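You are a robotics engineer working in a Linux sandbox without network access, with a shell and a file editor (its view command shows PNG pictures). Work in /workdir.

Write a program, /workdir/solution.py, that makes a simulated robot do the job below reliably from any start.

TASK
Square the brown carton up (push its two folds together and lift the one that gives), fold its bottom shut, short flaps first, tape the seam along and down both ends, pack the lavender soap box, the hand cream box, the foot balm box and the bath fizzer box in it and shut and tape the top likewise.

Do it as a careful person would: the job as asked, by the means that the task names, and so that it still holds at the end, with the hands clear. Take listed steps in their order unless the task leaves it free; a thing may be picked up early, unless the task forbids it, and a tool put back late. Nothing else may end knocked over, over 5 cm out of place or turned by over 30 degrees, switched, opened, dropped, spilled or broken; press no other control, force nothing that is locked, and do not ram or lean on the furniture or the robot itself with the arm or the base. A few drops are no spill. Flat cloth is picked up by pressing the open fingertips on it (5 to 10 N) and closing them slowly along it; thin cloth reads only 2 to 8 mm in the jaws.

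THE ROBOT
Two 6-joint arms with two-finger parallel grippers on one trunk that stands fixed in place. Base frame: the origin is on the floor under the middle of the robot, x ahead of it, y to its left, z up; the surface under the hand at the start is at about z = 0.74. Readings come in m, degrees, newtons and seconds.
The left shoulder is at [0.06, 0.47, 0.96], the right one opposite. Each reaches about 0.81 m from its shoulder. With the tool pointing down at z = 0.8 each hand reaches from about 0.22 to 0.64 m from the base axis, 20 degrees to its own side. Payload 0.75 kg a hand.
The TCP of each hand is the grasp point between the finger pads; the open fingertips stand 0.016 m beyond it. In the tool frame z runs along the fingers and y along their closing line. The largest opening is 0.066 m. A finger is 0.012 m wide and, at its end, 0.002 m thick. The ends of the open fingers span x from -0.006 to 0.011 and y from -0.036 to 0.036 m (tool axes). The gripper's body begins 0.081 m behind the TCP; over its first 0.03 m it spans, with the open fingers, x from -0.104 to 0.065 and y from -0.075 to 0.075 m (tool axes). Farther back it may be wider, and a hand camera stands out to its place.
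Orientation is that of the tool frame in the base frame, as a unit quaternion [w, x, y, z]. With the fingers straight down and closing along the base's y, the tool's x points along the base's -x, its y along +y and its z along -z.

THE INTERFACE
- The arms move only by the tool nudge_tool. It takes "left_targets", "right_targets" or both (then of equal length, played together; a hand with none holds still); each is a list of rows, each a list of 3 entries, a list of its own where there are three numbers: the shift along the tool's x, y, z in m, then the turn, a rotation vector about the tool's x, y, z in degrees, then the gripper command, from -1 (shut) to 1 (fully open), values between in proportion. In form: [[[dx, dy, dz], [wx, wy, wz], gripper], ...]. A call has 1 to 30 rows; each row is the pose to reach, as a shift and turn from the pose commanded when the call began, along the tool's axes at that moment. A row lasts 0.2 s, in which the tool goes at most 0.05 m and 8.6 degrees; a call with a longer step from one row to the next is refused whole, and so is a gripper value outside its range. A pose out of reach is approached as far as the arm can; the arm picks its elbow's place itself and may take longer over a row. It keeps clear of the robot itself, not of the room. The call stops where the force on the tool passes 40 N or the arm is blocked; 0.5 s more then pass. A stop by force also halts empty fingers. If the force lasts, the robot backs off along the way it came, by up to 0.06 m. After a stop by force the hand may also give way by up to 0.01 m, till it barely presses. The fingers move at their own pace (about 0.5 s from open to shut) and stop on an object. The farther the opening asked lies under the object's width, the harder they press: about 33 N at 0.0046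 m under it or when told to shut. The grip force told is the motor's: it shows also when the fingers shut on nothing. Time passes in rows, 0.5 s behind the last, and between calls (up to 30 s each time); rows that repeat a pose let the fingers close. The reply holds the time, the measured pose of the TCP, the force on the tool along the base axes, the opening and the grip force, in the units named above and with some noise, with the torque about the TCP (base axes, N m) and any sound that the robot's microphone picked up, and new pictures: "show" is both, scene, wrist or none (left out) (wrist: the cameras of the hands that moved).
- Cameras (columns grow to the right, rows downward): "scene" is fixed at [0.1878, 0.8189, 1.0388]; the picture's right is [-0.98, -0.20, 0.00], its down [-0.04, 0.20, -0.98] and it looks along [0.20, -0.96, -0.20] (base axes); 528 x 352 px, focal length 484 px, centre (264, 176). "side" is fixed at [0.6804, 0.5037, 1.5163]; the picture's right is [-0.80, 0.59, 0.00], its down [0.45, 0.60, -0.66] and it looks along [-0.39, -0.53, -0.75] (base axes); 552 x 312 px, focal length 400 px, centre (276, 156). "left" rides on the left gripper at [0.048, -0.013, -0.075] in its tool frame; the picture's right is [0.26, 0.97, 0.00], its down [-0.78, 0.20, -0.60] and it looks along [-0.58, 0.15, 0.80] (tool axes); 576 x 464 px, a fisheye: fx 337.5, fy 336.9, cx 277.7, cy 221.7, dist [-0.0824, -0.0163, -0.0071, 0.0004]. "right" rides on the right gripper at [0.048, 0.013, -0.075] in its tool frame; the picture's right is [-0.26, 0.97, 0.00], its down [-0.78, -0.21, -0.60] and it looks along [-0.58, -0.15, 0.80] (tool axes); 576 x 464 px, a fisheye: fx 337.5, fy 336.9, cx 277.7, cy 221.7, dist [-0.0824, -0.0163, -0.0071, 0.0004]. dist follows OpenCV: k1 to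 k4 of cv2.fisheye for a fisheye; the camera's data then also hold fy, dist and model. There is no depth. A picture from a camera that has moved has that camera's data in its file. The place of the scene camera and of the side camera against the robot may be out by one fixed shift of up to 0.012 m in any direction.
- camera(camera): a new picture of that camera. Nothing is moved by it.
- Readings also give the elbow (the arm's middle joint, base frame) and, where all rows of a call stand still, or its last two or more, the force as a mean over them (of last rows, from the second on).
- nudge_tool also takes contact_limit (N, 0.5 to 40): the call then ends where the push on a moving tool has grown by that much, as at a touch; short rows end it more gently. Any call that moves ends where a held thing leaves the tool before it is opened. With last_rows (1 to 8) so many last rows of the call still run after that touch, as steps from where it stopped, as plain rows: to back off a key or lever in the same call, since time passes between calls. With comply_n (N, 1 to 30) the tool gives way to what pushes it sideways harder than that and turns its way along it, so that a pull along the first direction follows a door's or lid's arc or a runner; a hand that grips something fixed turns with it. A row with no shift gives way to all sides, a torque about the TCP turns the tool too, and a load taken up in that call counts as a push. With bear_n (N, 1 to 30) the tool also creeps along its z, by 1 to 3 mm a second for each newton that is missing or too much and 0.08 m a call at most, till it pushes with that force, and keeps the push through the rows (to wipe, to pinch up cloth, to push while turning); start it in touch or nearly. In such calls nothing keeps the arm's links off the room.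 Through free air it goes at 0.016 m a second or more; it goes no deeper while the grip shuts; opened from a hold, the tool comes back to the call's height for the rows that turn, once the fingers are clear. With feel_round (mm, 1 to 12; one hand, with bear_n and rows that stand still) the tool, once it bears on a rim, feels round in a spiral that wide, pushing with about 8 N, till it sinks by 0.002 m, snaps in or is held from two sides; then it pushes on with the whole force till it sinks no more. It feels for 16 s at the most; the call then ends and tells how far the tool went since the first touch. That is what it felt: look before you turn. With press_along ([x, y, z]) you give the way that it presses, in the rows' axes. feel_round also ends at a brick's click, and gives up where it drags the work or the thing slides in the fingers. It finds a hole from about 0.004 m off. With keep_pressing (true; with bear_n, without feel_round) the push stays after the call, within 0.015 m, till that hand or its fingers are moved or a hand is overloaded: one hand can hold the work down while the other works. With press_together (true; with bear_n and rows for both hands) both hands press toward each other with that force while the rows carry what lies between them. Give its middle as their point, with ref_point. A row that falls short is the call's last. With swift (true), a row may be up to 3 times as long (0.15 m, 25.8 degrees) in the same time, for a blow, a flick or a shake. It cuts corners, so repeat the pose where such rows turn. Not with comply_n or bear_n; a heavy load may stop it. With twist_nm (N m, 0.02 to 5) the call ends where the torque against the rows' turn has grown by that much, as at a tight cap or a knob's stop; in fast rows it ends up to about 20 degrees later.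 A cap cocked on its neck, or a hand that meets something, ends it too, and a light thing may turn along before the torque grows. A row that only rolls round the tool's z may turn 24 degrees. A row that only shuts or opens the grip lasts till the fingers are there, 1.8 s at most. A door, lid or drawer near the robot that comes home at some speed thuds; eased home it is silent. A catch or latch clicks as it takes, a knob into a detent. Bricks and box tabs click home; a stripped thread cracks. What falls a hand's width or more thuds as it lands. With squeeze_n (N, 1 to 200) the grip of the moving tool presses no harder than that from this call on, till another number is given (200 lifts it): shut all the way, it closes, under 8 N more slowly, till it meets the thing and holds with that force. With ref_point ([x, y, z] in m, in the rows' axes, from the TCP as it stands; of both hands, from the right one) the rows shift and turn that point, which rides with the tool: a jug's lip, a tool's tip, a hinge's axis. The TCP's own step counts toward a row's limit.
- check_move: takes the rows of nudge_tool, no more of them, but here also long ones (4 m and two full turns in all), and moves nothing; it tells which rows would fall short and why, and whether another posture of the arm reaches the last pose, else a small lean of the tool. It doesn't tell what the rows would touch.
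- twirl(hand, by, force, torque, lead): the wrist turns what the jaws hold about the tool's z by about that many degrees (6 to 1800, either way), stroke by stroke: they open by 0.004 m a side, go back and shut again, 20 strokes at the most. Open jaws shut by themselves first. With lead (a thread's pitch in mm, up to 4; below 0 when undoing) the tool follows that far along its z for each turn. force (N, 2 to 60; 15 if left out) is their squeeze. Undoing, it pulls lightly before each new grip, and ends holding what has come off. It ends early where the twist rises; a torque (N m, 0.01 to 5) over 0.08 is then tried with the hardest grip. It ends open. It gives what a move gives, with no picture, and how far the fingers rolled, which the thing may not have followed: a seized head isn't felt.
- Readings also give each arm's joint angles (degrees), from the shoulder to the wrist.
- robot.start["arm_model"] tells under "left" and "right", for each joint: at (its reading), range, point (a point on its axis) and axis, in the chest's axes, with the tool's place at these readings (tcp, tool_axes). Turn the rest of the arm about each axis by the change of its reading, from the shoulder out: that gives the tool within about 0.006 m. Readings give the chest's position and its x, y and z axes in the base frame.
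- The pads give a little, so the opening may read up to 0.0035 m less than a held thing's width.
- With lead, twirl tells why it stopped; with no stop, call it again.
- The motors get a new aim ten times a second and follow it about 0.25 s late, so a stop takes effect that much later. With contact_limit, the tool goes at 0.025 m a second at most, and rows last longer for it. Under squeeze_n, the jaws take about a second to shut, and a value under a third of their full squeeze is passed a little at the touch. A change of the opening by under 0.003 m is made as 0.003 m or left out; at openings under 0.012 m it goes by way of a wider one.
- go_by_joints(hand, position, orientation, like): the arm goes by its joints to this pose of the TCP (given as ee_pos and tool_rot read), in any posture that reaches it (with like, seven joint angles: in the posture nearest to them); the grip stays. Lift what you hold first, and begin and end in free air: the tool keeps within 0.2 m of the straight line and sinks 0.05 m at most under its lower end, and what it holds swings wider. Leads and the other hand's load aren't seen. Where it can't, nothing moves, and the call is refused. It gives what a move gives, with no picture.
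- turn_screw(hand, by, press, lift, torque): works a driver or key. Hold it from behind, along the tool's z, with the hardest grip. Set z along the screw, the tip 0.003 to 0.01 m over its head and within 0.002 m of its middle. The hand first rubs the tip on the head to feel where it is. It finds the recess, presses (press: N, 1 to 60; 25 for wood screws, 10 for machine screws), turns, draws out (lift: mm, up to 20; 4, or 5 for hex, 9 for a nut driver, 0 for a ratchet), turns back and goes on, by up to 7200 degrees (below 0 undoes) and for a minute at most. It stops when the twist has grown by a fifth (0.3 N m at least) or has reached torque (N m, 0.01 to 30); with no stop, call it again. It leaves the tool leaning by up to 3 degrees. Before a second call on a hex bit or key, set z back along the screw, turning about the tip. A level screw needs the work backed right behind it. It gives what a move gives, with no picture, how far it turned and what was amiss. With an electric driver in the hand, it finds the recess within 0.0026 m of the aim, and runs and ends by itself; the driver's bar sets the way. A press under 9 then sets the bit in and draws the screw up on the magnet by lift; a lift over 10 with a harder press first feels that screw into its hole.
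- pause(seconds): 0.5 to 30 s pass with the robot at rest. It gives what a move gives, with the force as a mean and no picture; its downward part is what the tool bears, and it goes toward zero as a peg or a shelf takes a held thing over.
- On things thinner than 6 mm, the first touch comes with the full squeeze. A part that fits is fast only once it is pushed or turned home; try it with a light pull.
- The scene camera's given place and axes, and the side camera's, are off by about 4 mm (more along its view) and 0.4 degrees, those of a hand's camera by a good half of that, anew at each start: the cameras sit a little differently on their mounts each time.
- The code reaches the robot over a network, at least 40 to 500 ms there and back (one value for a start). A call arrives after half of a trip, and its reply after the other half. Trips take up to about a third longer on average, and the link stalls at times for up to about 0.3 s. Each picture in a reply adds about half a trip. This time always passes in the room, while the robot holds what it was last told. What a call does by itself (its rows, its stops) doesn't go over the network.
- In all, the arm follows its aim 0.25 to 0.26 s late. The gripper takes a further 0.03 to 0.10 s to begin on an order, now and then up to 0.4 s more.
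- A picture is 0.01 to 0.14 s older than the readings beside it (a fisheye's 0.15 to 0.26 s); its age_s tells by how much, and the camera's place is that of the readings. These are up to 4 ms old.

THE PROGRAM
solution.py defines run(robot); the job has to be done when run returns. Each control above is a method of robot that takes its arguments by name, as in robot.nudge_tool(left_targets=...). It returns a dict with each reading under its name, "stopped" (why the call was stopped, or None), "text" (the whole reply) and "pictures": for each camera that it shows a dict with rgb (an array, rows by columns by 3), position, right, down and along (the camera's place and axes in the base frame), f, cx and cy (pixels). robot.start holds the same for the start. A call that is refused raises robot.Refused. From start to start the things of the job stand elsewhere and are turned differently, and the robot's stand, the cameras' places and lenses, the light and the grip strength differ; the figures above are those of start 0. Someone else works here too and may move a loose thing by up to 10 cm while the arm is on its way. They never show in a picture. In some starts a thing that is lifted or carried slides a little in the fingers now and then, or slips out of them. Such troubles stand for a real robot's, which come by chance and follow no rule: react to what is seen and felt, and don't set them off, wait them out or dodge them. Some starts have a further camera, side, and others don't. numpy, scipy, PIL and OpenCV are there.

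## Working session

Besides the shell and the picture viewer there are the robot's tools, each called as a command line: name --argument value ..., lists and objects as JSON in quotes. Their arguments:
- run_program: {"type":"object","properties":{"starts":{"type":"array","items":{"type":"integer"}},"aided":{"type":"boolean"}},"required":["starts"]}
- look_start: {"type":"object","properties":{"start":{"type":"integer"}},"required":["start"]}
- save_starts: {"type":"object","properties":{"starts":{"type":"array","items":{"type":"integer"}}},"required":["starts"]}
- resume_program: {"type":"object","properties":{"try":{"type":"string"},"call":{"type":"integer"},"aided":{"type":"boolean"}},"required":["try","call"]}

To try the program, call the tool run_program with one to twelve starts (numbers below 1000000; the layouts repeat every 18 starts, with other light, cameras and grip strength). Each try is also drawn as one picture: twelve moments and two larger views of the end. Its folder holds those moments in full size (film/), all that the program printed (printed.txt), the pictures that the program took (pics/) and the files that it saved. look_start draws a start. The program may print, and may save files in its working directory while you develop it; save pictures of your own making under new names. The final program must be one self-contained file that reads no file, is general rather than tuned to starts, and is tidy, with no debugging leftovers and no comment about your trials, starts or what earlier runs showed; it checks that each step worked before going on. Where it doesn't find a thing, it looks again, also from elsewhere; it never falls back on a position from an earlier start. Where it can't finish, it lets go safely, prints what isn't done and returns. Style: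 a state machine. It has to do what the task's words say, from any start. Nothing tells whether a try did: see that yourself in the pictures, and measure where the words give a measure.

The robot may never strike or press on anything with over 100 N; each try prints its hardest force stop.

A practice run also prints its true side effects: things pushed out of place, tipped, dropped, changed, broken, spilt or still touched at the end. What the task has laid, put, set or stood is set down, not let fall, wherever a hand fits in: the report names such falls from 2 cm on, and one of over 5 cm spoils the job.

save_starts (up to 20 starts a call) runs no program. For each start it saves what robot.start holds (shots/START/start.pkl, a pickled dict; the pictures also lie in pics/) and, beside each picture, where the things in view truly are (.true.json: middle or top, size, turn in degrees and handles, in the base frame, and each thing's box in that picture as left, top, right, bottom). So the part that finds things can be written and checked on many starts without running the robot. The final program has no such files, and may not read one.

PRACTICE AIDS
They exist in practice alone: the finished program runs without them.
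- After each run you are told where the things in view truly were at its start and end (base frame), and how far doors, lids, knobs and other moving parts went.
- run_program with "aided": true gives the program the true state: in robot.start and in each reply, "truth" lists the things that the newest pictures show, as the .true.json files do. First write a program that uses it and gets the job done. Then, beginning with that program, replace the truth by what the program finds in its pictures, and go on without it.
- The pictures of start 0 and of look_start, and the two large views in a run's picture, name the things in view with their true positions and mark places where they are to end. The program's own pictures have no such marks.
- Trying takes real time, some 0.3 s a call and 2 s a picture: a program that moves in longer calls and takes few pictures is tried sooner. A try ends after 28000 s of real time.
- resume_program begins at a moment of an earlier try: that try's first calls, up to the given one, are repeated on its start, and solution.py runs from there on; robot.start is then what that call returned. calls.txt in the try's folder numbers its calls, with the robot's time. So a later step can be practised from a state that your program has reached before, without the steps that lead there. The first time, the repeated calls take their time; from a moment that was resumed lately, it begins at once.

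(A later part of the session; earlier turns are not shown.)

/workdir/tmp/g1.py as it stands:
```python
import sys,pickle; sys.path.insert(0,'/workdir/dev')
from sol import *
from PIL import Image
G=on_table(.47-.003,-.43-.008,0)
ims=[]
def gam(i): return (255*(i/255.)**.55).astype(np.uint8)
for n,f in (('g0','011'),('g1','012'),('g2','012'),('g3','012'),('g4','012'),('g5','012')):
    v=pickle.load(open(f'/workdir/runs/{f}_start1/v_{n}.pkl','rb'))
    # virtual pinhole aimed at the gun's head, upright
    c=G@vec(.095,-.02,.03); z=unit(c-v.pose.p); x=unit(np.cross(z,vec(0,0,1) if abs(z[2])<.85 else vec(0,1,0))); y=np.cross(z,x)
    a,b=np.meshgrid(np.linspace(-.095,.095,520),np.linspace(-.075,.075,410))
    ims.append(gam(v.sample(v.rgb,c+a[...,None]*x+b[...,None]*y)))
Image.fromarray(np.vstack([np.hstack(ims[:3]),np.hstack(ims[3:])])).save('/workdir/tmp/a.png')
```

```bash
cd /workdir; cat src/70_bench.py src/65_gun.py
```

```text
# ----------------------------------------------------------- the workbench

PARKED = {"left": Pose((0.30, 0.42, 1.06), aim(0)), "right": Pose((0.30, -0.45, 1.06), aim(0))}
LOW_THINGS = Block(Pose(), (-1, -2, 0), (2, 2, TABLE + 0.06))


class Workbench(Rig):
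    """The arms with what is known of the things on the table, and the ways to find, reach and shift these."""

    def __init__(self, robot):
        super().__init__(robot)
        self.table = self.flat = self.carton = self.tray = self.gun = None
        self.boxes, self.views, self.sightings = {}, [], []

    # Keeping clear.

    def obstacles(self, *without):
        """All that is not in a hand. Until the small things have been found, one layer stands for them."""
        if self.gun is None:
            return [STAND, self.table, LOW_THINGS]
        things = {name: [Block(place, *box_block(BOXES[name]))] for name, place in self.boxes.items()}
        things["tray"] = [Block(self.tray, *TRAY_BLOCK)]
        things["tape gun"] = [Block(self.gun, *part) for part in GUN_PARTS]
        things["carton"] = self.carton.blocks() if self.carton else [Block(self.flat, *FLAT_BLOCK)]
        without += (self.left.holds, self.right.holds)
        return [STAND, self.table] + [block for name, blocks in things.items() if name not in without for block in blocks]

    def clearance(self, points, *without):
        return min(block.distance(points) for block in self.obstacles(*without))

    def ease(self, plan, *without, besides=()):
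        """How comfortably a plan can be carried out: 1 is ample, 0 is not at all."""
        tracks = []
        for hand, _, poses in plan:
            tracks.append(best_track(self.arms[hand], poses))
            if tracks[-1] is None:
                return 0.0
        blocks, least = self.obstacles(*without) + list(besides), min(1.0, *map(comfort, tracks))
        for (hand, points, _), track in zip(plan, tracks):
            for q in track:
                least = min(least, Space(self.arms[hand], blocks, points).room(q) / 0.015)
                if least <= 0:
                    return 0.0
        return least

    def space(self, hand):
        arm = self.arms[hand]
        return Space(arm, [TABLE_TOP] + self.obstacles(), np.vstack([hand_points(arm.opening), arm.load]), self.arms[OTHER[hand]])

    def travel(self, hand, goal):
        """Bring an arm round all obstacles into a posture. An idle other arm makes way if it has to."""
        other = self.arms[OTHER[hand]]
        for _ in range(3):
            route = self.space(hand).route(goal)
            if not route and not other.holds and other.target.gap(PARKED[other.hand])[0] > 0.02:
                self.park(other.hand)
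                route = self.space(hand).route(goal)
            expect(route, f"the {hand} hand finds no way to {np.round(self.arms[hand].place(goal).p, 3)}")
            stopped = self.swing(hand, route)
            if stopped != FELL_SHORT:
                break
        expect(not stopped, f"the {hand} hand was stopped on its way: {stopped}")

    def go(self, hand, poses, opening=None):
        """Bring a hand to the first of these poses, in a posture that reaches the others too."""
        track = best_track(self.arms[hand], poses)
        expect(track, f"the {hand} hand cannot reach {np.round(poses[0].p, 3)}")
        if opening is not None and opening != self.arms[hand].opening:
            self.grip(hand, opening, 2)
        self.travel(hand, track[0])

    def park(self, hand):
        self.go(hand, [PARKED[hand]])

    def rise(self, *hands, height=0.06):
        """Stop pressing and go straight up."""
        self.move(**{hand: [self.arms[hand].pose, self.arms[hand].pose.shifted(0, 0, height)] for hand in hands}, speed=0.08)

    def work(self, touch, frame, *stages, **options):
        """Take both hands through some stages of a piece of work."""
        self.move(*both(touch, frame, *stages), **options)

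    # Finding things.

    def inspect(self, hand, points, count=1):
        """Pictures of some points from different sides, taken with little travel."""
        arm, views = self.arms[hand], []
        if arm.opening != OPEN:
            self.grip(hand, OPEN, 2)
        postures = viewing_postures(self.space(hand), points, (0.23, 0.38), 30, 0.75)
        while postures and len(views) < count:
            self.travel(hand, min(postures, key=lambda q: np.abs(q - arm.q).max()))
            views.append(self.look(hand))
            postures = [q for q in postures if np.linalg.norm(arm.place(q).p - arm.target.p) > 0.1]
        return views

    def sight(self, hand, name, count):
        """Look at the flat carton or the tray from several postures. Returns how many of the looks told its place."""
        shape, sight = {"flat": (flat_edges()[0][::6], sight_flat), "tray": (TRAY_SHAPE, sight_tray)}[name]
        place, found = getattr(self, name), 0
        self.grip(hand, OPEN, 1)
        space = self.space(hand)
        for q in telling_tour(space, viewing_postures(space, place @ shape, (0.21, 0.35), 70), count + 4):
            self.travel(hand, q)
            view = self.look(hand)
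            self.views.append(view)
            camera = sight(view, place)
            if camera is not None:
                self.sightings.append(Sighting(hand, view.joints, view.mount, camera, name))
                found += 1
            if found == count:
                break
        self.park(hand)
        return found

    def forget(self, name):
        """The flat carton or the tray no longer lies where it was sighted."""
        self.sightings = [s._replace(place=f"{name} until {len(self.sightings)}") if s.place == name else s
                          for s in self.sightings]

    def learn(self):
        """Work out the arms' errors, and where the flat carton and the tray lie, from all sightings so far."""
        self.sightings, (errors, places, _) = explain(self.sightings)
        for hand, arm in self.arms.items():
            arm.q = arm.q + errors[hand][:6] - arm.errors[:6]
            arm.errors = errors[hand]
        for view in self.views:
            view.pose = true_camera(view.hand, view.joints, view.mount, errors[view.hand])
        self.flat, self.tray = places.get("flat", self.flat), places.get("tray", self.tray)

    def find_tray(self, views):
        guess = max((spot_tray(view, self.tray.p, 0.3) for view in views), key=lambda found: found[1])[0]
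        guess = moved(guess, 0, 0, 180 * (abs(wrap(guess.yaw - self.tray.yaw)) > 90))
        x, share, _ = fit_outline(views, is_not_mat, lambda x: [moved(guess, *x) @ TRAY_SHAPE], vec(0.02, 0.02, 6), crisp=False)
        expect(share > 0.4, "the tray does not show")
        self.tray = moved(guess, *x)

    def find_boxes(self, views, names):
        """Find these boxes on the tray or round it, with more pictures if need be."""
        for name in names:
            for reach in (0.17, 0.3, 0.4):
                place, score = find_box(views, BOXES[name], self.tray.p, reach, self.table)
                if score > 0.25:
                    break
                views = self.inspect("left", self.tray @ TRAY_SHAPE, 3)
            expect(score > 0.25, f"the {name} does not show")
            self.boxes[name] = place

    def find_gun(self, views):
        """Find the tape gun in these pictures or in new ones."""
        for _ in range(3):
            place, share = max(map(spot_gun, views), key=lambda found: found[1], default=(None, 0))
            if share > 0.4:
                self.gun = fit_gun(views, place)[0]
                return
            views = self.inspect("right", (self.gun or on_table(0.44, -0.52, 0)) @ np.vstack(GUN_SHAPE), 2)
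        raise Trouble("the tape gun does not show")

    def find_carton(self, skew=3.0):
        """Measure the opened carton with two pictures, from the hands that are free."""
        hands = [hand for hand in HANDS if not self.arms[hand].holds]
        for _ in range(3):
            views = [view for hand in hands for view in self.inspect(hand, self.carton.points(), 2 // len(hands))]
            carton, share, _ = self.carton.fit(views, skew)
            if share < 0.55:
                carton, share, _ = self.carton.search(views, skew)
            if share > 0.45:
                self.carton = carton
                return
        raise Trouble("the carton does not stand as it should")

    def check_carton(self, *hands):
        """Make sure that the carton has stayed in its place while the hands were on their way."""
        carton, share, count = self.carton.fit([self.look(hand) for hand in hands])
        expect(count < 30 or share > 0.3 and carton.rim.gap(self.carton.rim)[0] < 0.012, "the carton has been moved")

    # Shifting things.

    def slide(self, way, grips, force, *without):
        """Press on a thing and take it along a way. grips: for each hand, points on the thing and tool axes to choose from.

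        Returns False, with nothing moved, if a hand cannot follow the way."""
        paths = {hand: easiest((dragging(way, point, R, force) for point, R in choices),
                               lambda path: self.ease([(hand, hand_points(SHUT), path)], *without))
                 for hand, choices in grips.items()}
        if not all(paths.values()):
            return False
        for hand, path in paths.items():
            self.go(hand, path, SHUT)
        self.move(**{hand: path[1] for hand, path in paths.items()}, speed=0.06)
        self.settle(*paths)
        self.move(**{hand: path[2] for hand, path in paths.items()}, speed=0.025, hold=1)
        self.move(**{hand: path[3:] for hand, path in paths.items()}, speed=0.06, turn=20, hold=1)
        self.rise(*paths, height=0.07)
        return True

    def slide_tray(self, goal):
        """Slide the tray, with what is on it, by a fingertip near its middle."""
        own = ("tray", *self.boxes)
        way = slide_way(self.tray, goal, lambda place: self.clearance(place @ block_points(*TRAY_BLOCK), *own))
        expect(way, "there is no way to slide the tray")
        boxes = [Block(place, *box_block(BOXES[name])) for name, place in self.boxes.items()]
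        spots = sorted(product(np.arange(-0.07, 0.071, 0.005), np.arange(-0.04, 0.041, 0.005), [TRAY_FLOOR]), key=np.linalg.norm)
        fingers = hand_points(SHUT)
        for hand, gap in product(HANDS, (0.008, 0.004)):
            axes = [aim(heading, 8, roll) for heading in (SIDE[hand] * 45, SIDE[hand] * 90, 0) for roll in (90, -90, 180)]
            grips = ((spot, R) for spot in spots for R in axes
                     if all(box.distance(placed(FINGERTIP, R, self.tray @ spot) @ fingers) > gap for box in boxes))
            if self.slide(way, {hand: islice(grips, 60)}, 12, *own):
                self.boxes = {name: goal @ self.tray.inv() @ place for name, place in self.boxes.items()}
                self.tray = goal
                return
        raise Trouble("neither hand can slide the tray")

    def pinch(self, hands, flaps, rims, bend=0):
        """Take the carton by a flap, lead it through some rims and let go. Returns False if no hand can."""
        plan = easiest(pinching_plans(self.carton, hands, flaps, rims, bend), lambda plan: self.ease(plan, "carton"))
        if not plan:
            return False
        hand, _, path = plan[0]
        arm = self.arms[hand]
        self.park(OTHER[hand])
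        self.go(hand, path, OPEN)
        self.check_carton(hand)
        self.move(**{hand: path[1]}, speed=0.05)
        self.settle(hand, within=0.003)
        self.grip(hand, SHUT)
        expect(arm.width > 0.0005, "the fingers missed the flap")
        stopped = self.move(**{hand: path[2:-1]}, speed=0.07, turn=22, hold=1)
        self.grip(hand, OPEN, 3)
        self.move(**{hand: arm.target @ Pose((0, 0, -0.036))}, speed=0.06)
        expect(not stopped, f"moving the carton was stopped: {stopped}")
        self.carton = self.carton.at(standing(rims[-1], self.carton.depth))
        return True

    def carton_room(self, rim):
        """How well the carton would stand there: 1 is well on the table and clear of everything."""
        carton = self.carton.at(rim)
        return min(self.table.depth([rim.p]) / 0.01 - 5, self.clearance(carton.points(), "carton") / 0.015)

    def carry_carton(self, goal):
        """Take the carton by a flap to a place, or as far toward it as one grip reaches."""
        carton, loaded = self.carton, len(self.boxes) < len(BOXES)
        way = slide_way(carton.rim, goal, lambda rim: self.clearance(carton.at(rim).points(), "carton"))
        expect(way, "there is no way for the carton")
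        upright = [k for k in range(4) if abs(carton.angles[k]) < 30]
        for count in (10, 8, 6, 4, 2):
            lifted = [rim.shifted(0, 0, 0.002 if loaded else 0.008) for rim in [carton.rim] + way[:count]]
            if self.pinch(HANDS, upright, [carton.rim] + lifted + [way[count - 1].shifted(0, 0, -0.001)]):
                return
        raise Trouble("neither hand can move the carton")

    def place_carton(self, ease, best, turns=range(-20, 21, 5)):
        """Unless ease(carton) is good where it stands, bring the carton to the nearest place to the best one where it is."""
        def worth(rim):
            value = ease(self.carton.at(rim))
            return value > 0 and min(value, self.carton_room(rim))

        self.carton = self.carton.facing(best.yaw)
        if worth(self.carton.rim) > 0.6:
            return
        places = [moved(best, x, y, yaw) for x in np.arange(-0.09, 0.1, 0.01) for y in np.arange(-0.1, 0.1, 0.0125) for yaw in turns]
        goal = easiest((standing(place, self.carton.depth) for place in by_distance(places, best)), worth)
        expect(goal, "there is no place on the table for the next step")
        for _ in range(4):
            self.carry_carton(goal)
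            self.find_carton()
            self.carton = self.carton.facing(best.yaw)
            if worth(self.carton.rim) > 0.3 * worth(goal):
                return
        raise Trouble("the carton could not be brought to its place")


# ------------------------------------------------------------ the tape gun
# Its frame lies on the table under its middle, x from the handle to the roller. It is taken by the handle from above;
# when lifted it swivels in the fingers till the handle's end meets the hand. Upright, its weight twists it a little.

ROLLER, ROLLER_RADIUS = vec(0.1415, -0.0505, 0.029), 0.012
GUN_WEIGHT, GUN_MIDDLE, GUN_HANDLE, HANDLE_WIDTH = 4.5, vec(0.02, 0, 0.029), vec(-0.05, -0.018, 0.029), 0.022
GUN_PARTS = [((-0.154, -0.03, 0.01), (-0.03, -0.007, 0.048)), ((-0.02, -0.047, 0), (0.09, 0.063, 0.058)),
             ((0.09, -0.063, 0), (0.154, -0.025, 0.058))]
END_WALL, SEAM = BODY[0] + ROLLER_RADIUS, BOARD + ROLLER_RADIUS
ALL_AXES, ALONG_TOP, ALONG_WALL = vec(1, 1, 1), vec(1, 1, 0), vec(0, 1, 1)


def gun_grasp(height):
    """The tool's pose in the gun's frame, with the fingertips so high over the table."""
    return placed(FINGERTIP, aim(0), (-0.058, -0.018, height))


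def gun_hold(height):
    """The tool's pose in the frame of the gun once that has swivelled."""
    pivot = vec(0.003, 0, 0.008)
    return gun_grasp(height) @ Pose(pivot, rot_y(-32 - 600 * height)) @ Pose(-pivot)


def drum(x, y, radius, low, high):
    return np.array([(x + radius * c, y + radius * s, z) for c, s in map(cos_sin, range(0, 360, 15)) for z in (low, high)])


GUN_GRASP, GUN_HOLD = gun_grasp(0.007), gun_hold(0.005)
GUN_LOAD = GUN_HOLD.inv() @ np.vstack([block_points(*part, 0.03) for part in GUN_PARTS])
GUN_SHAPE = [np.array([(x, -0.018 + sy * y, 0.0295 + sz * z) for x in (-0.1535, -0.033)
                       for y, z in ((0.011, 0.0125), (0.007, 0.0165)) for sy in (-1, 1) for sz in (-1, 1)]),
             drum(0.035, 0.008, 0.054, 0.005, 0.055), drum(0.14, -0.052, ROLLER_RADIUS, 0.005, 0.053)]


def fit_gun(views, guess):
    """The gun's place on the table near a guess, and the share of its outline that fits."""
    x, share, count = fit_outline(views, is_not_mat, lambda x: [moved(guess, *x) @ part for part in GUN_SHAPE], vec(0.02, 0.02, 8))
    return moved(guess, *x), share * (count > 50)


def spot_gun(view):
    """The gun's place, found by its red handle, and the share of its outline that fits."""
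    grid, handle = plan_grid(on_table(0.42, -0.52, 0), 0.32, 0.004, 0.035), GUN_SHAPE[0].mean(0) * (1, 1, 0)
    place = match_plan(view.sample(view.evidence(is_red), grid), grid, [GUN_SHAPE[0] - handle], range(0, 180, 4))[0]
    return max((fit_gun([view], place @ Pose(R=rot_z(turn)) @ Pose(-handle)) for turn in (0, 180)), key=lambda fit: fit[1])


def measure_hold(view, tool):
    """How the gun sits in the hand, from the rim of its roll, which shows between the fingers; None if it does not."""
    tape = view.evidence(is_tape)
    band = np.array([[(-0.015, y, 0.055 + z) for y in np.linspace(-0.029, -0.017, 9)] for z in np.linspace(-0.002, 0.002, 8)])

    def contrast(hold):
        values = view.sample(tape, tool @ hold.inv() @ band)
        return values[:4].mean() - values[4:].mean()

    hold = max(map(gun_hold, np.arange(-0.005, 0.016, 0.0004)), key=contrast)
    return hold if contrast(hold) > 0.5 else None


def gun_hand(rim, x, z, lean, hold=GUN_HOLD):
    """The tool pose that sets the roller at x, z in the rim's frame, the gun leaning forward by so much."""
    upright = np.array([[1.0, 0, 0], [0, 0, 1], [0, -1, 0]])
    gun = rim @ placed(ROLLER, upright @ rot_z(90 + lean), (x, 0, z))
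    return gun @ Pose(GUN_HANDLE, rot_z(7.5 * cos_sin(lean)[1])) @ Pose(-GUN_HANDLE) @ hold


class Stroke:
    """Leads the gun's roller along the seam through stations (x, z, lean, push along x, push along z)."""

    def __init__(self, rig, rim, hold, station):
        self.rig, self.arm, self.rim, self.hold = rig, rig.right, rim, hold
        self.roller, self.middle = hold.inv() @ ROLLER, hold.inv() @ GUN_MIDDLE
        self.station, self.extra = np.array(station, float), np.zeros(3)
        self.q = self.arm.solve(gun_hand(rim, *station[:3]), self.arm.q)
        self.heard, self.width = "", self.arm.width

    def posture(self, station):
        """Joint angles that put the roller in place and, near a straight wrist, give up a little of the gun's bearing."""
        wanted, last = gun_hand(self.rim, *station[:3], self.hold), self.q

        def misfit(q):
            tool = self.arm.place(q)
            return np.r_[(tool @ self.roller - wanted @ self.roller) / 0.0003, to_rotvec(wanted.R.T @ tool.R) / 3,
                         (q - last) / vec(30, 30, 30, 2.5, 30, 30)]

        self.q = least_squares(misfit, last).x
        push = self.rim.R @ (vec(station[3], 0, station[4]) + self.extra)
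        return self.q + self.arm.give(self.q, vec(0, 0, GUN_WEIGHT), self.middle) + self.arm.give(self.q, push, self.roller)

    def run(self, *stations, speed=0.025):
        track = []
        for station in map(np.array, stations):
            step = np.abs(station - self.station)
            count = int(np.ceil(max(np.hypot(*step[:2]) / speed / ROW_TIME, step[2] / 12 / ROW_TIME, step[3:].max() / 2, 1)))
            track += [self.posture(self.station + (station - self.station) * (i + 1) / count) for i in range(count)]
            self.station = station.astype(float)
        stopped = self.rig.play({"right": [(q, SHUT) for q in track + track[-1:]]})
        self.heard += " ".join(re.findall(r"heard: .*", self.arm.reply["text"]))
        if stopped:
            raise Trouble(f"the tape gun was stopped: {stopped}")

    def error(self):
        """From where the roller is to where it should be, in the rim's frame."""
        return self.rim.R.T @ (gun_hand(self.rim, *self.station[:3], self.hold) @ self.roller - self.arm.pose @ self.roller)

    def twist(self):
        """How far the handle forces the jaws apart, which it does from about 2 N across the gun."""
        return self.arm.width - self.width

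    def uplift(self):
        """With the gun leaning forward: how much higher the roller is, by the twist it has, than its station says."""
        return np.interp(self.twist(), (0, 0.0002, 0.002), (0.021, 0.014, -0.012)) * cos_sin(self.station[2])[1] / 0.91

    def correct(self, free, within=0.004):
        """Push against whatever holds the roller off its station along the free axes."""
        for _ in range(4):
            error = self.error() * free
            if np.abs(error).max() < within:
                return
            stiffness = self.rim.R.T @ self.arm.stiffness(self.roller) @ self.rim.R
            self.extra = np.clip(self.extra + 0.7 * (stiffness @ error) * free, -10, 10)
            self.run(self.station)


def taping_plan(rim):
    """The stroke in two runs, since the wrist passes through straight as the gun leans forward."""
    upright = ((-0.15, -0.03, -3), (-END_WALL, -0.04, -3), (-END_WALL, SEAM, -3), (0, SEAM, -3), (0.09, SEAM, -3))
    leaning = ((0.135, -0.02, 66), (END_WALL, -0.04, 66))
    return [("right", np.vstack([hand_points(HANDLE_WIDTH), GUN_LOAD]), [gun_hand(rim, *station) for station in run])
            for run in (upright, leaning)]
```

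```bash
cd /workdir; cat src/20_motion.py; cat dev/g1.py dev/cfg.py dev/g3.py
```

```text
# ------------------------------------------------------------------ motion

ROW_TIME, ROW_SHIFT, ROW_TURN = 0.2, 0.04, 6.5
FELL_SHORT = "a row fell short"
OPEN, SHUT = 0.066, 0.0
FINGERTIP = vec(0.004, 0, 0.016)
NO_LOAD = np.zeros((0, 3))
JOINT_STIFFNESS = vec(1.25, 4.0, 3.5, 0.7, 1.5, 0.5)  # N m a degree


class Arm:
    """One arm. Poses are true ones; `errors` tells how the motors' readings differ from them."""

    def __init__(self, hand, reply):
        self.hand = hand
        self.errors = np.zeros(15)
        self.reply = reply
        self.sent = self.read_pose()
        self.opening = OPEN
        self.holds, self.load = None, NO_LOAD
        self.trim = np.zeros(6)
        self.drift = np.zeros(6)
        self.gains = np.ones(3)
        self.lens = View(reply["pictures"][hand], self)
        self.q = self.joints()

    def read_pose(self):
        w, x, y, z = self.reply[self.hand + "_tool_rot"]
        return Pose(self.reply[self.hand + "_ee_pos"], Rotation.from_quat([x, y, z, w]).as_matrix())

    def read_joints(self):
        told = np.delete(self.reply[self.hand + "_joint angles"], 2) * JOINT_SIGN[self.hand]
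        q = inverse(self.hand, self.read_pose(), told)
        return q if q is not None and np.abs(q - told).max() < 1 else told

    def joints(self):
        return self.read_joints() + self.errors[:6]

    def place(self, q):
        return forward(self.hand, q).shifted(self.errors[6:9])

    def solve(self, pose, near=None):
        return inverse(self.hand, pose.shifted(-self.errors[6:9]), near)

    @property
    def pose(self):
        """Where the tool is."""
        return self.place(self.joints())

    @property
    def target(self):
        """Where the tool was last asked to be."""
        return self.place(self.q)

    @property
    def width(self):
        return self.reply[self.hand + "_width"]

    @property
    def force(self):
        return np.array(self.reply[self.hand + "_ft_force"])

    def miss(self, touch):
        """From where a touch should be to where that point of the tool is."""
        return self.pose @ touch.point - touch.at

    def slopes(self, q, point):
        """How a point of the tool moves with each joint, in m a radian."""
        return np.array([self.place(q + e) @ point - self.place(q) @ point for e in 0.01 * np.eye(6)]) / np.radians(0.01)

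    def give(self, q, force, point):
        """How far the soft joints have to be overdriven to push with this force at a point of the tool."""
        return self.slopes(q, point) @ force / JOINT_STIFFNESS

    def stiffness(self, point):
        """The force it takes to displace a point of the tool, in N a metre."""
        slopes = self.slopes(self.q, point)
        return np.linalg.inv(slopes.T @ (np.radians(1 / JOINT_STIFFNESS)[:, None] * slopes))

    def pushing(self, pose):
        """The pose to ask for so that the tool pushes as a touch demands."""
        q = self.solve(pose, self.q) if isinstance(pose, Touch) else None
        return pose if q is None else self.place(q + self.give(q, pose.force, pose.point))

    def lag(self, q):
        """How far the joints are expected to rest from their command, by weight and friction."""
        shoulder, elbow = gravity_load(self.hand, q)
        sag = vec(0, 0.14 * shoulder - 0.5, 0.1 * elbow - 0.3, 0.1, 0.1, 0)
        friction = vec(0.08, 0.2 + 0.08 * abs(shoulder), 0.28, 0.25, 0.2, 0.2)
        return sag - friction * self.drift

    def turn(self, change):
        """Note which way the joints go. A trim made for friction does not outlast a reversal."""
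        drift = np.clip(self.drift + change / 0.3, -1, 1)
        self.trim, self.drift = self.trim * np.exp(-0.7 * np.abs(drift - self.drift)), drift

    def command(self, q):
        """The pose to send so that the joints come to q. It steps over a straight wrist, on which a row would stall."""
        self.turn(q - self.q)
        self.q = q
        sent = q - self.errors[:6] - self.lag(q) + self.trim
        sent[4] = np.copysign(max(abs(sent[4]), 1.5), sent[4])
        return forward(self.hand, sent)

    def astray(self):
        """Whether the tool is farther from its command than soft joints can explain."""
        distance, angle = self.read_pose().gap(self.sent)
        return distance > 0.07 or angle > 14

    def halted(self, sent):
        """Take over the pose at which a call was stopped."""
        self.sent = sent
        q = inverse(self.hand, sent, self.read_joints())
        q = (self.read_joints() if q is None else q) + self.errors[:6] - self.trim
        self.q = q + self.lag(q)


class Rig:
    """The two arms and their cameras."""

    def __init__(self, robot):
        self.robot = robot
        self.arms = {hand: Arm(hand, robot.start) for hand in HANDS}
        self.left, self.right = self.arms["left"], self.arms["right"]

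    def call(self, name, **arguments):
        reply = getattr(self.robot, name)(**arguments)
        for arm in self.arms.values():
            if arm.hand + "_ee_pos" in reply:
                arm.reply = reply
        return reply

    def wait(self, seconds=0.5):
        self.call("pause", seconds=seconds)

    def look(self, hand):
        """A picture from a hand's camera, taken when the hand has come to rest."""
        self.wait()
        return View(self.call("camera", camera=hand)["pictures"][hand], self.arms[hand])

    def play(self, tracks, **options):
        """Run rows of (joints, opening) for one or both hands. Returns why it stopped, or None."""
        count = len(next(iter(tracks.values())))
        for first in range(0, count, 24):
            rows, sent = {}, {}
            for hand, track in tracks.items():
                arm, part = self.arms[hand], track[first:first + 24]
                sent[hand] = [arm.sent] + [arm.command(q) for q, _ in part]
                steps = [arm.sent.inv() @ pose for pose in sent[hand][1:]]
                rows[hand + "_targets"] = [[s.p.tolist(), to_rotvec(s.R).tolist(), float(np.clip(2 * w / OPEN - 1, -1, 1))]
                                           for s, (_, w) in zip(steps, part)]
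                arm.sent, arm.opening = sent[hand][-1], part[-1][1]
            reply = self.call("nudge_tool", **rows, **options)
            stopped = reply["stopped"]
            if not stopped and ("out of reach" in reply["text"] or any(self.arms[hand].astray() for hand in tracks)):
                stopped = FELL_SHORT
            if stopped:
                for hand in tracks:
                    self.arms[hand].halted(self.stopped_at(self.arms[hand], sent[hand], reply["text"]))
                return stopped
        return None

    @staticmethod
    def stopped_at(arm, poses, text):
        """The commanded pose after a stop: the measured one, or the point on the rows' line nearest to it."""
        here = arm.read_pose()
        row = re.search(r"in row (\d+)", text)
        if "on the row's line" not in text or not row:
            return here
        poses, nearest = poses[:int(row.group(1)) + 1], []
        for a, b in zip(poses, poses[1:]):
            step = b.p - a.p
            nearest.append(a.toward(b, np.clip((here.p - a.p) @ step / (step @ step + 1e-12), 0, 1)))
        return min(nearest, key=lambda pose: np.linalg.norm(pose.p - here.p))

    def move(self, left=None, right=None, speed=0.12, turn=30.0, hold=0, opening=None, **options):
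        """Straight lines through poses (one, or a list) for one or both hands, in step with each other."""
        paths = {hand: list(map(self.arms[hand].pushing, path if isinstance(path, list) else [path]))
                 for hand, path in zip(HANDS, (left, right)) if path is not None}
        tracks = {hand: [] for hand in paths}
        last = {hand: self.arms[hand].target for hand in paths}
        for k in range(max(map(len, paths.values()))):
            goal = {hand: path[min(k, len(path) - 1)] for hand, path in paths.items()}
            distance, angle = np.max([last[hand].gap(goal[hand]) for hand in paths], axis=0)
            count = max(1, int(np.ceil(max(distance / min(speed * ROW_TIME, ROW_SHIFT * 0.8),
                                           angle / min(turn * ROW_TIME, ROW_TURN)) - 1e-3)))
            for hand, track in tracks.items():
                arm = self.arms[hand]
                for i in range(count):
                    q = arm.solve(last[hand].toward(goal[hand], (i + 1) / count), track[-1][0] if track else arm.q)
                    if joint_margin(q - arm.errors[:6] if q is not None else None) < 0:
                        raise Trouble(f"the {hand} hand cannot reach {np.round(goal[hand].p, 3)}")
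                    track.append((q, arm.opening if opening is None else opening))
            last = goal
        return self.play({hand: track + track[-1:] * hold for hand, track in tracks.items()}, **options)

    def swing(self, hand, postures):
        """Go by the joints through these postures."""
        arm, track = self.arms[hand], []
        for last, q in zip([arm.q] + postures, postures):
            fine = [arm.place(between) for between in np.linspace(last, q, 9)]
            distance, angle = 8 * np.max([a.gap(b) for a, b in zip(fine, fine[1:])], axis=0)
            straight = np.abs(np.linspace(last[4], q[4], 50) - arm.errors[4]).min() < 4
            rows = max(distance / (ROW_SHIFT * 0.8), angle / ROW_TURN, np.abs(q - last).max() / 8, 1) * (1.5 if straight else 1)
            track += list(np.linspace(last, q, 1 + int(np.ceil(rows)))[1:])
        return self.play({hand: [(q, arm.opening) for q in track]})

    def grip(self, hand, opening, hold=4, **options):
        return self.play({hand: [(self.arms[hand].q, opening)] * hold}, **options)

    def settle(self, *hands, within=0.002):
        """In free air: trim the command till the tool rests where it was asked to."""
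        for _ in range(4):
            off = [self.arms[hand] for hand in hands]
            off = [arm for arm in off if np.any(np.array(arm.pose.gap(arm.target)) > (within, 1.0))]
            if not off:
                return
            for arm in off:
                change, trim = arm.q - arm.joints(), arm.trim
                arm.turn(change * (np.abs(change) > 0.1))
                arm.trim = np.clip(trim + 0.8 * change, -2.5, 2.5)
            self.play({arm.hand: [(arm.q, arm.opening)] * 2 for arm in off})
"""run the real states with logging; settings in dev/cfg.py"""
from lab import *
import cfg, traceback
J=None
def wrap_method(cls,name,after):
    f=getattr(cls,name)
    def g(*a,**k):
        r=f(*a,**k); after(r,*a,**k); return r
    setattr(cls,name,g)
def draw(view,parts,name):
    im=np.ascontiguousarray(view.rgb).copy()
    for p in outline(view,parts)[1]: cv2.circle(im,(int(p[0]),int(p[1])),1,(255,0,0),-1)
    Image.fromarray(im).save(name)
def fitted(r,c,views,*a,**k):
    n=J.robot.n
    log('   fit#%d'%n,r[0].rim.p,'yaw %.1f skew %.1f'%(r[0].rim.yaw,r[0].skew),np.round(r[0].angles),'share %.2f n %d'%r[1:],'moved',np.round(1e3*(r[0].rim.p-c.rim.p)[:2]))
    if not os.path.exists('fit_%03d.pkl'%n): pickle.dump((c,views,J.robot.truth),open('fit_%03d.pkl'%n,'wb'))
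    for v in views: draw(v,r[0].parts(),'f_%03d_%s.png'%(n,v.hand))
def things(job,tag):
    tap=job.robot; cams=[c for c in ('side','scene') if c in CAMS]
    pic(job,'scene',tag); t=tap.truth; fr=tap.fresh
    if job.carton is None and job.flat is not None:
        F=true_flat(job); log('   flat true',F.p,'%.1f'%F.yaw,'est-true',np.round((job.flat.p-F.p)*1e3),'%.1f'%(job.flat.yaw-F.yaw))
    elif job.carton is not None:
        try: truth_box(job,off=(0,0,0),cams=cams)
        except Exception as e: log('   no truth box',e)
        c=job.carton; log('   est centre',c.rim@vec(0,0,-.0505),'yaw %.1f skew %.1f'%(c.rim.yaw,c.skew),np.round(c.angles))
    if tag in ('take_stock','clear_tray','return_tray','pack'):
        g=t['grey gift tray']; log('   tray true',g['centre'],g['yaw'],'est-true',np.round((job.tray.p-g['centre'])*1e3))
        for n,p in job.boxes.items(): log('   ',n,t[n]['centre'],t[n]['yaw'],np.round((p.p-t[n]['centre'])[:2]*1e3),'%.0f'%(wrap(4*(p.yaw-t[n]['yaw']))/4))
def run(robot):
    global J,CAMS
    J,label=begin(robot); J.robot.verbose=cfg.VERBOSE
    CAMS=getattr(J,'cams',None) or list(robot.start['pictures']); J.cams=CAMS
    wrap_method(Carton,'fit',fitted)
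    if hasattr(cfg,'hook'): cfg.hook(J,globals())
    state=getattr(cfg,'FROM',None) or label or 'survey'; first=True
    try:
        while state and (first or state not in cfg.UNTIL):
            if not first: snap(J,state)
            first=False; t0=time.process_time(); was=state
            state=J.step(state); log('   cpu %.1f'%(time.process_time()-t0))
            if was not in ('survey','fetch_gun','tape'): things(J,was)
        if state: snap(J,state)
    except (Trouble,robot.Refused) as e:
        log('TROUBLE',e,[l.strip() for l in traceback.format_exc().split('\n') if 'sol.py' in l and ' in ' in l][-4:]); st(J); things(J,'trouble')
    except Exception: log(traceback.format_exc())
from lab import *
VERBOSE=True
UNTIL=['fold_short_flaps']
def true_rim(J):
    t=J.robot.truth; W=[np.array(t['brown carton'+w]['centre']) for w in ('',' back wall',' left wall',' right wall')]
    yaw=bearing(W[3]-W[2]); yaw+=180*(abs(wrap(yaw-J.carton.rim.yaw))>90)
    return Pose(np.mean(W,0)+(0,0,.0505),rot_z(yaw))
def gun_truth(J):
    t=J.robot.truth.get('tape gun')
    if 'tape gun' not in J.robot.fresh: return ''
    g=J.right.pose@(J.stroke.hold if getattr(J,"stroke",None) else GUN_HOLD).inv(); d=unit(np.array(t['centre'])-t['handles'][0]); m=g.R@unit(vec(.093,.018,0))
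    w=np.cross(m,d); R=Rotation.from_rotvec(w).as_matrix()@g.R; U=true_rim(J)
    roller=U.inv()@(t['centre']+R@(ROLLER-(0,0,.029)))
    return 'TRUE %s rot %s'%(np.round(1e3*roller),np.round(np.degrees(g.R.T@w)[1:],1))
def tape_pics(J):
    U=J.carton.rim
    for k,(hand,pts) in enumerate((('right',block_points((-.105,-.03,-.05),(-.06,.03,0))),('right',block_points((.06,-.03,-.05),(.105,.03,0))))):
        arm=J.arms[hand]; J.grip(hand,OPEN,2); P=viewing_postures(J.space(hand),U@pts,(.16,.3),150,.9)
        sg=-1 if k==0 else 1
        q=max(P,key=lambda q:sg*unit(U.inv()@(arm.place(q)@arm.lens.mount.p)-(sg*.1,0,0))[0]); J.travel(hand,q); v=J.look(hand)
        grid=np.stack(np.meshgrid(np.arange(-.08,.08,.0005),np.arange(-.07,.21,.0005)),-1); y,s=grid[...,0],grid[...,1]
        G=np.stack([sg*np.where(s<0,.1035,.1035-s),y,np.where(s<0,s+.0035,.0035)],-1)
        im=v.sample(v.rgb,U@G).transpose(1,0,2).copy(); im[:8,::20]=(0,0,255); im[:16,140]=(255,0,0)
        Image.fromarray(np.clip(255*(im/255.)**.75,0,255).astype(np.uint8)).save('t_%03d_%s.png'%(J.robot.n,'far' if k==0 else 'near'))
def hook(J,G):
    def after(r,t,*a,**k):
        pic(J,'scene')
        log('#%d'%J.robot.n,np.round(t.station*(1e3,1e3,1,1,1)),'err',np.round(1e3*t.error()),'ex',np.round(t.extra),'w %.1f'%(1e3*t.arm.width),'F',np.round(t.rim.R.T@t.arm.force),gun_truth(J))
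    G['wrap_method'](Stroke,'correct',after)
    G['wrap_method'](Job,'return_gun',lambda *a:(J.park('left'),tape_pics(J)))
from lab import *
import glob,traceback,cfg
def run(robot):
  try:
    J,label=begin(robot); rim=J.carton.rim
    J.go("right", taping_plan(rim)[0][2])
    hold = measure_hold(J.look("right"), J.right.pose)
    t = J.stroke = Stroke(J, rim, hold, (-0.15, -0.03, -3, 0, 0))
    def show():
        pic(J,'scene'); log('#%d'%J.robot.n,np.round(t.station*(1e3,1e3,1,1,1)),'err',np.round(1e3*t.error()),'w %.1f'%(1e3*t.arm.width),'F',np.round(t.rim.R.T@t.arm.force),cfg.gun_truth(J))
    for x in (-.092,-.08,-.068,-.056):
        t.run((-0.128, -0.045, -3, 0, 0),speed=.05); t.correct(ALL_AXES); show()
        t.run((x,-.045,-3,5,0),speed=.02); show()
        t.run((x,-.005,-3,5,0),speed=.02); show()
        if 'rip' in t.heard: break
        t.run((-0.128, -0.01, -3, 0, 0),speed=.05)
  except Exception: log(traceback.format_exc())
```

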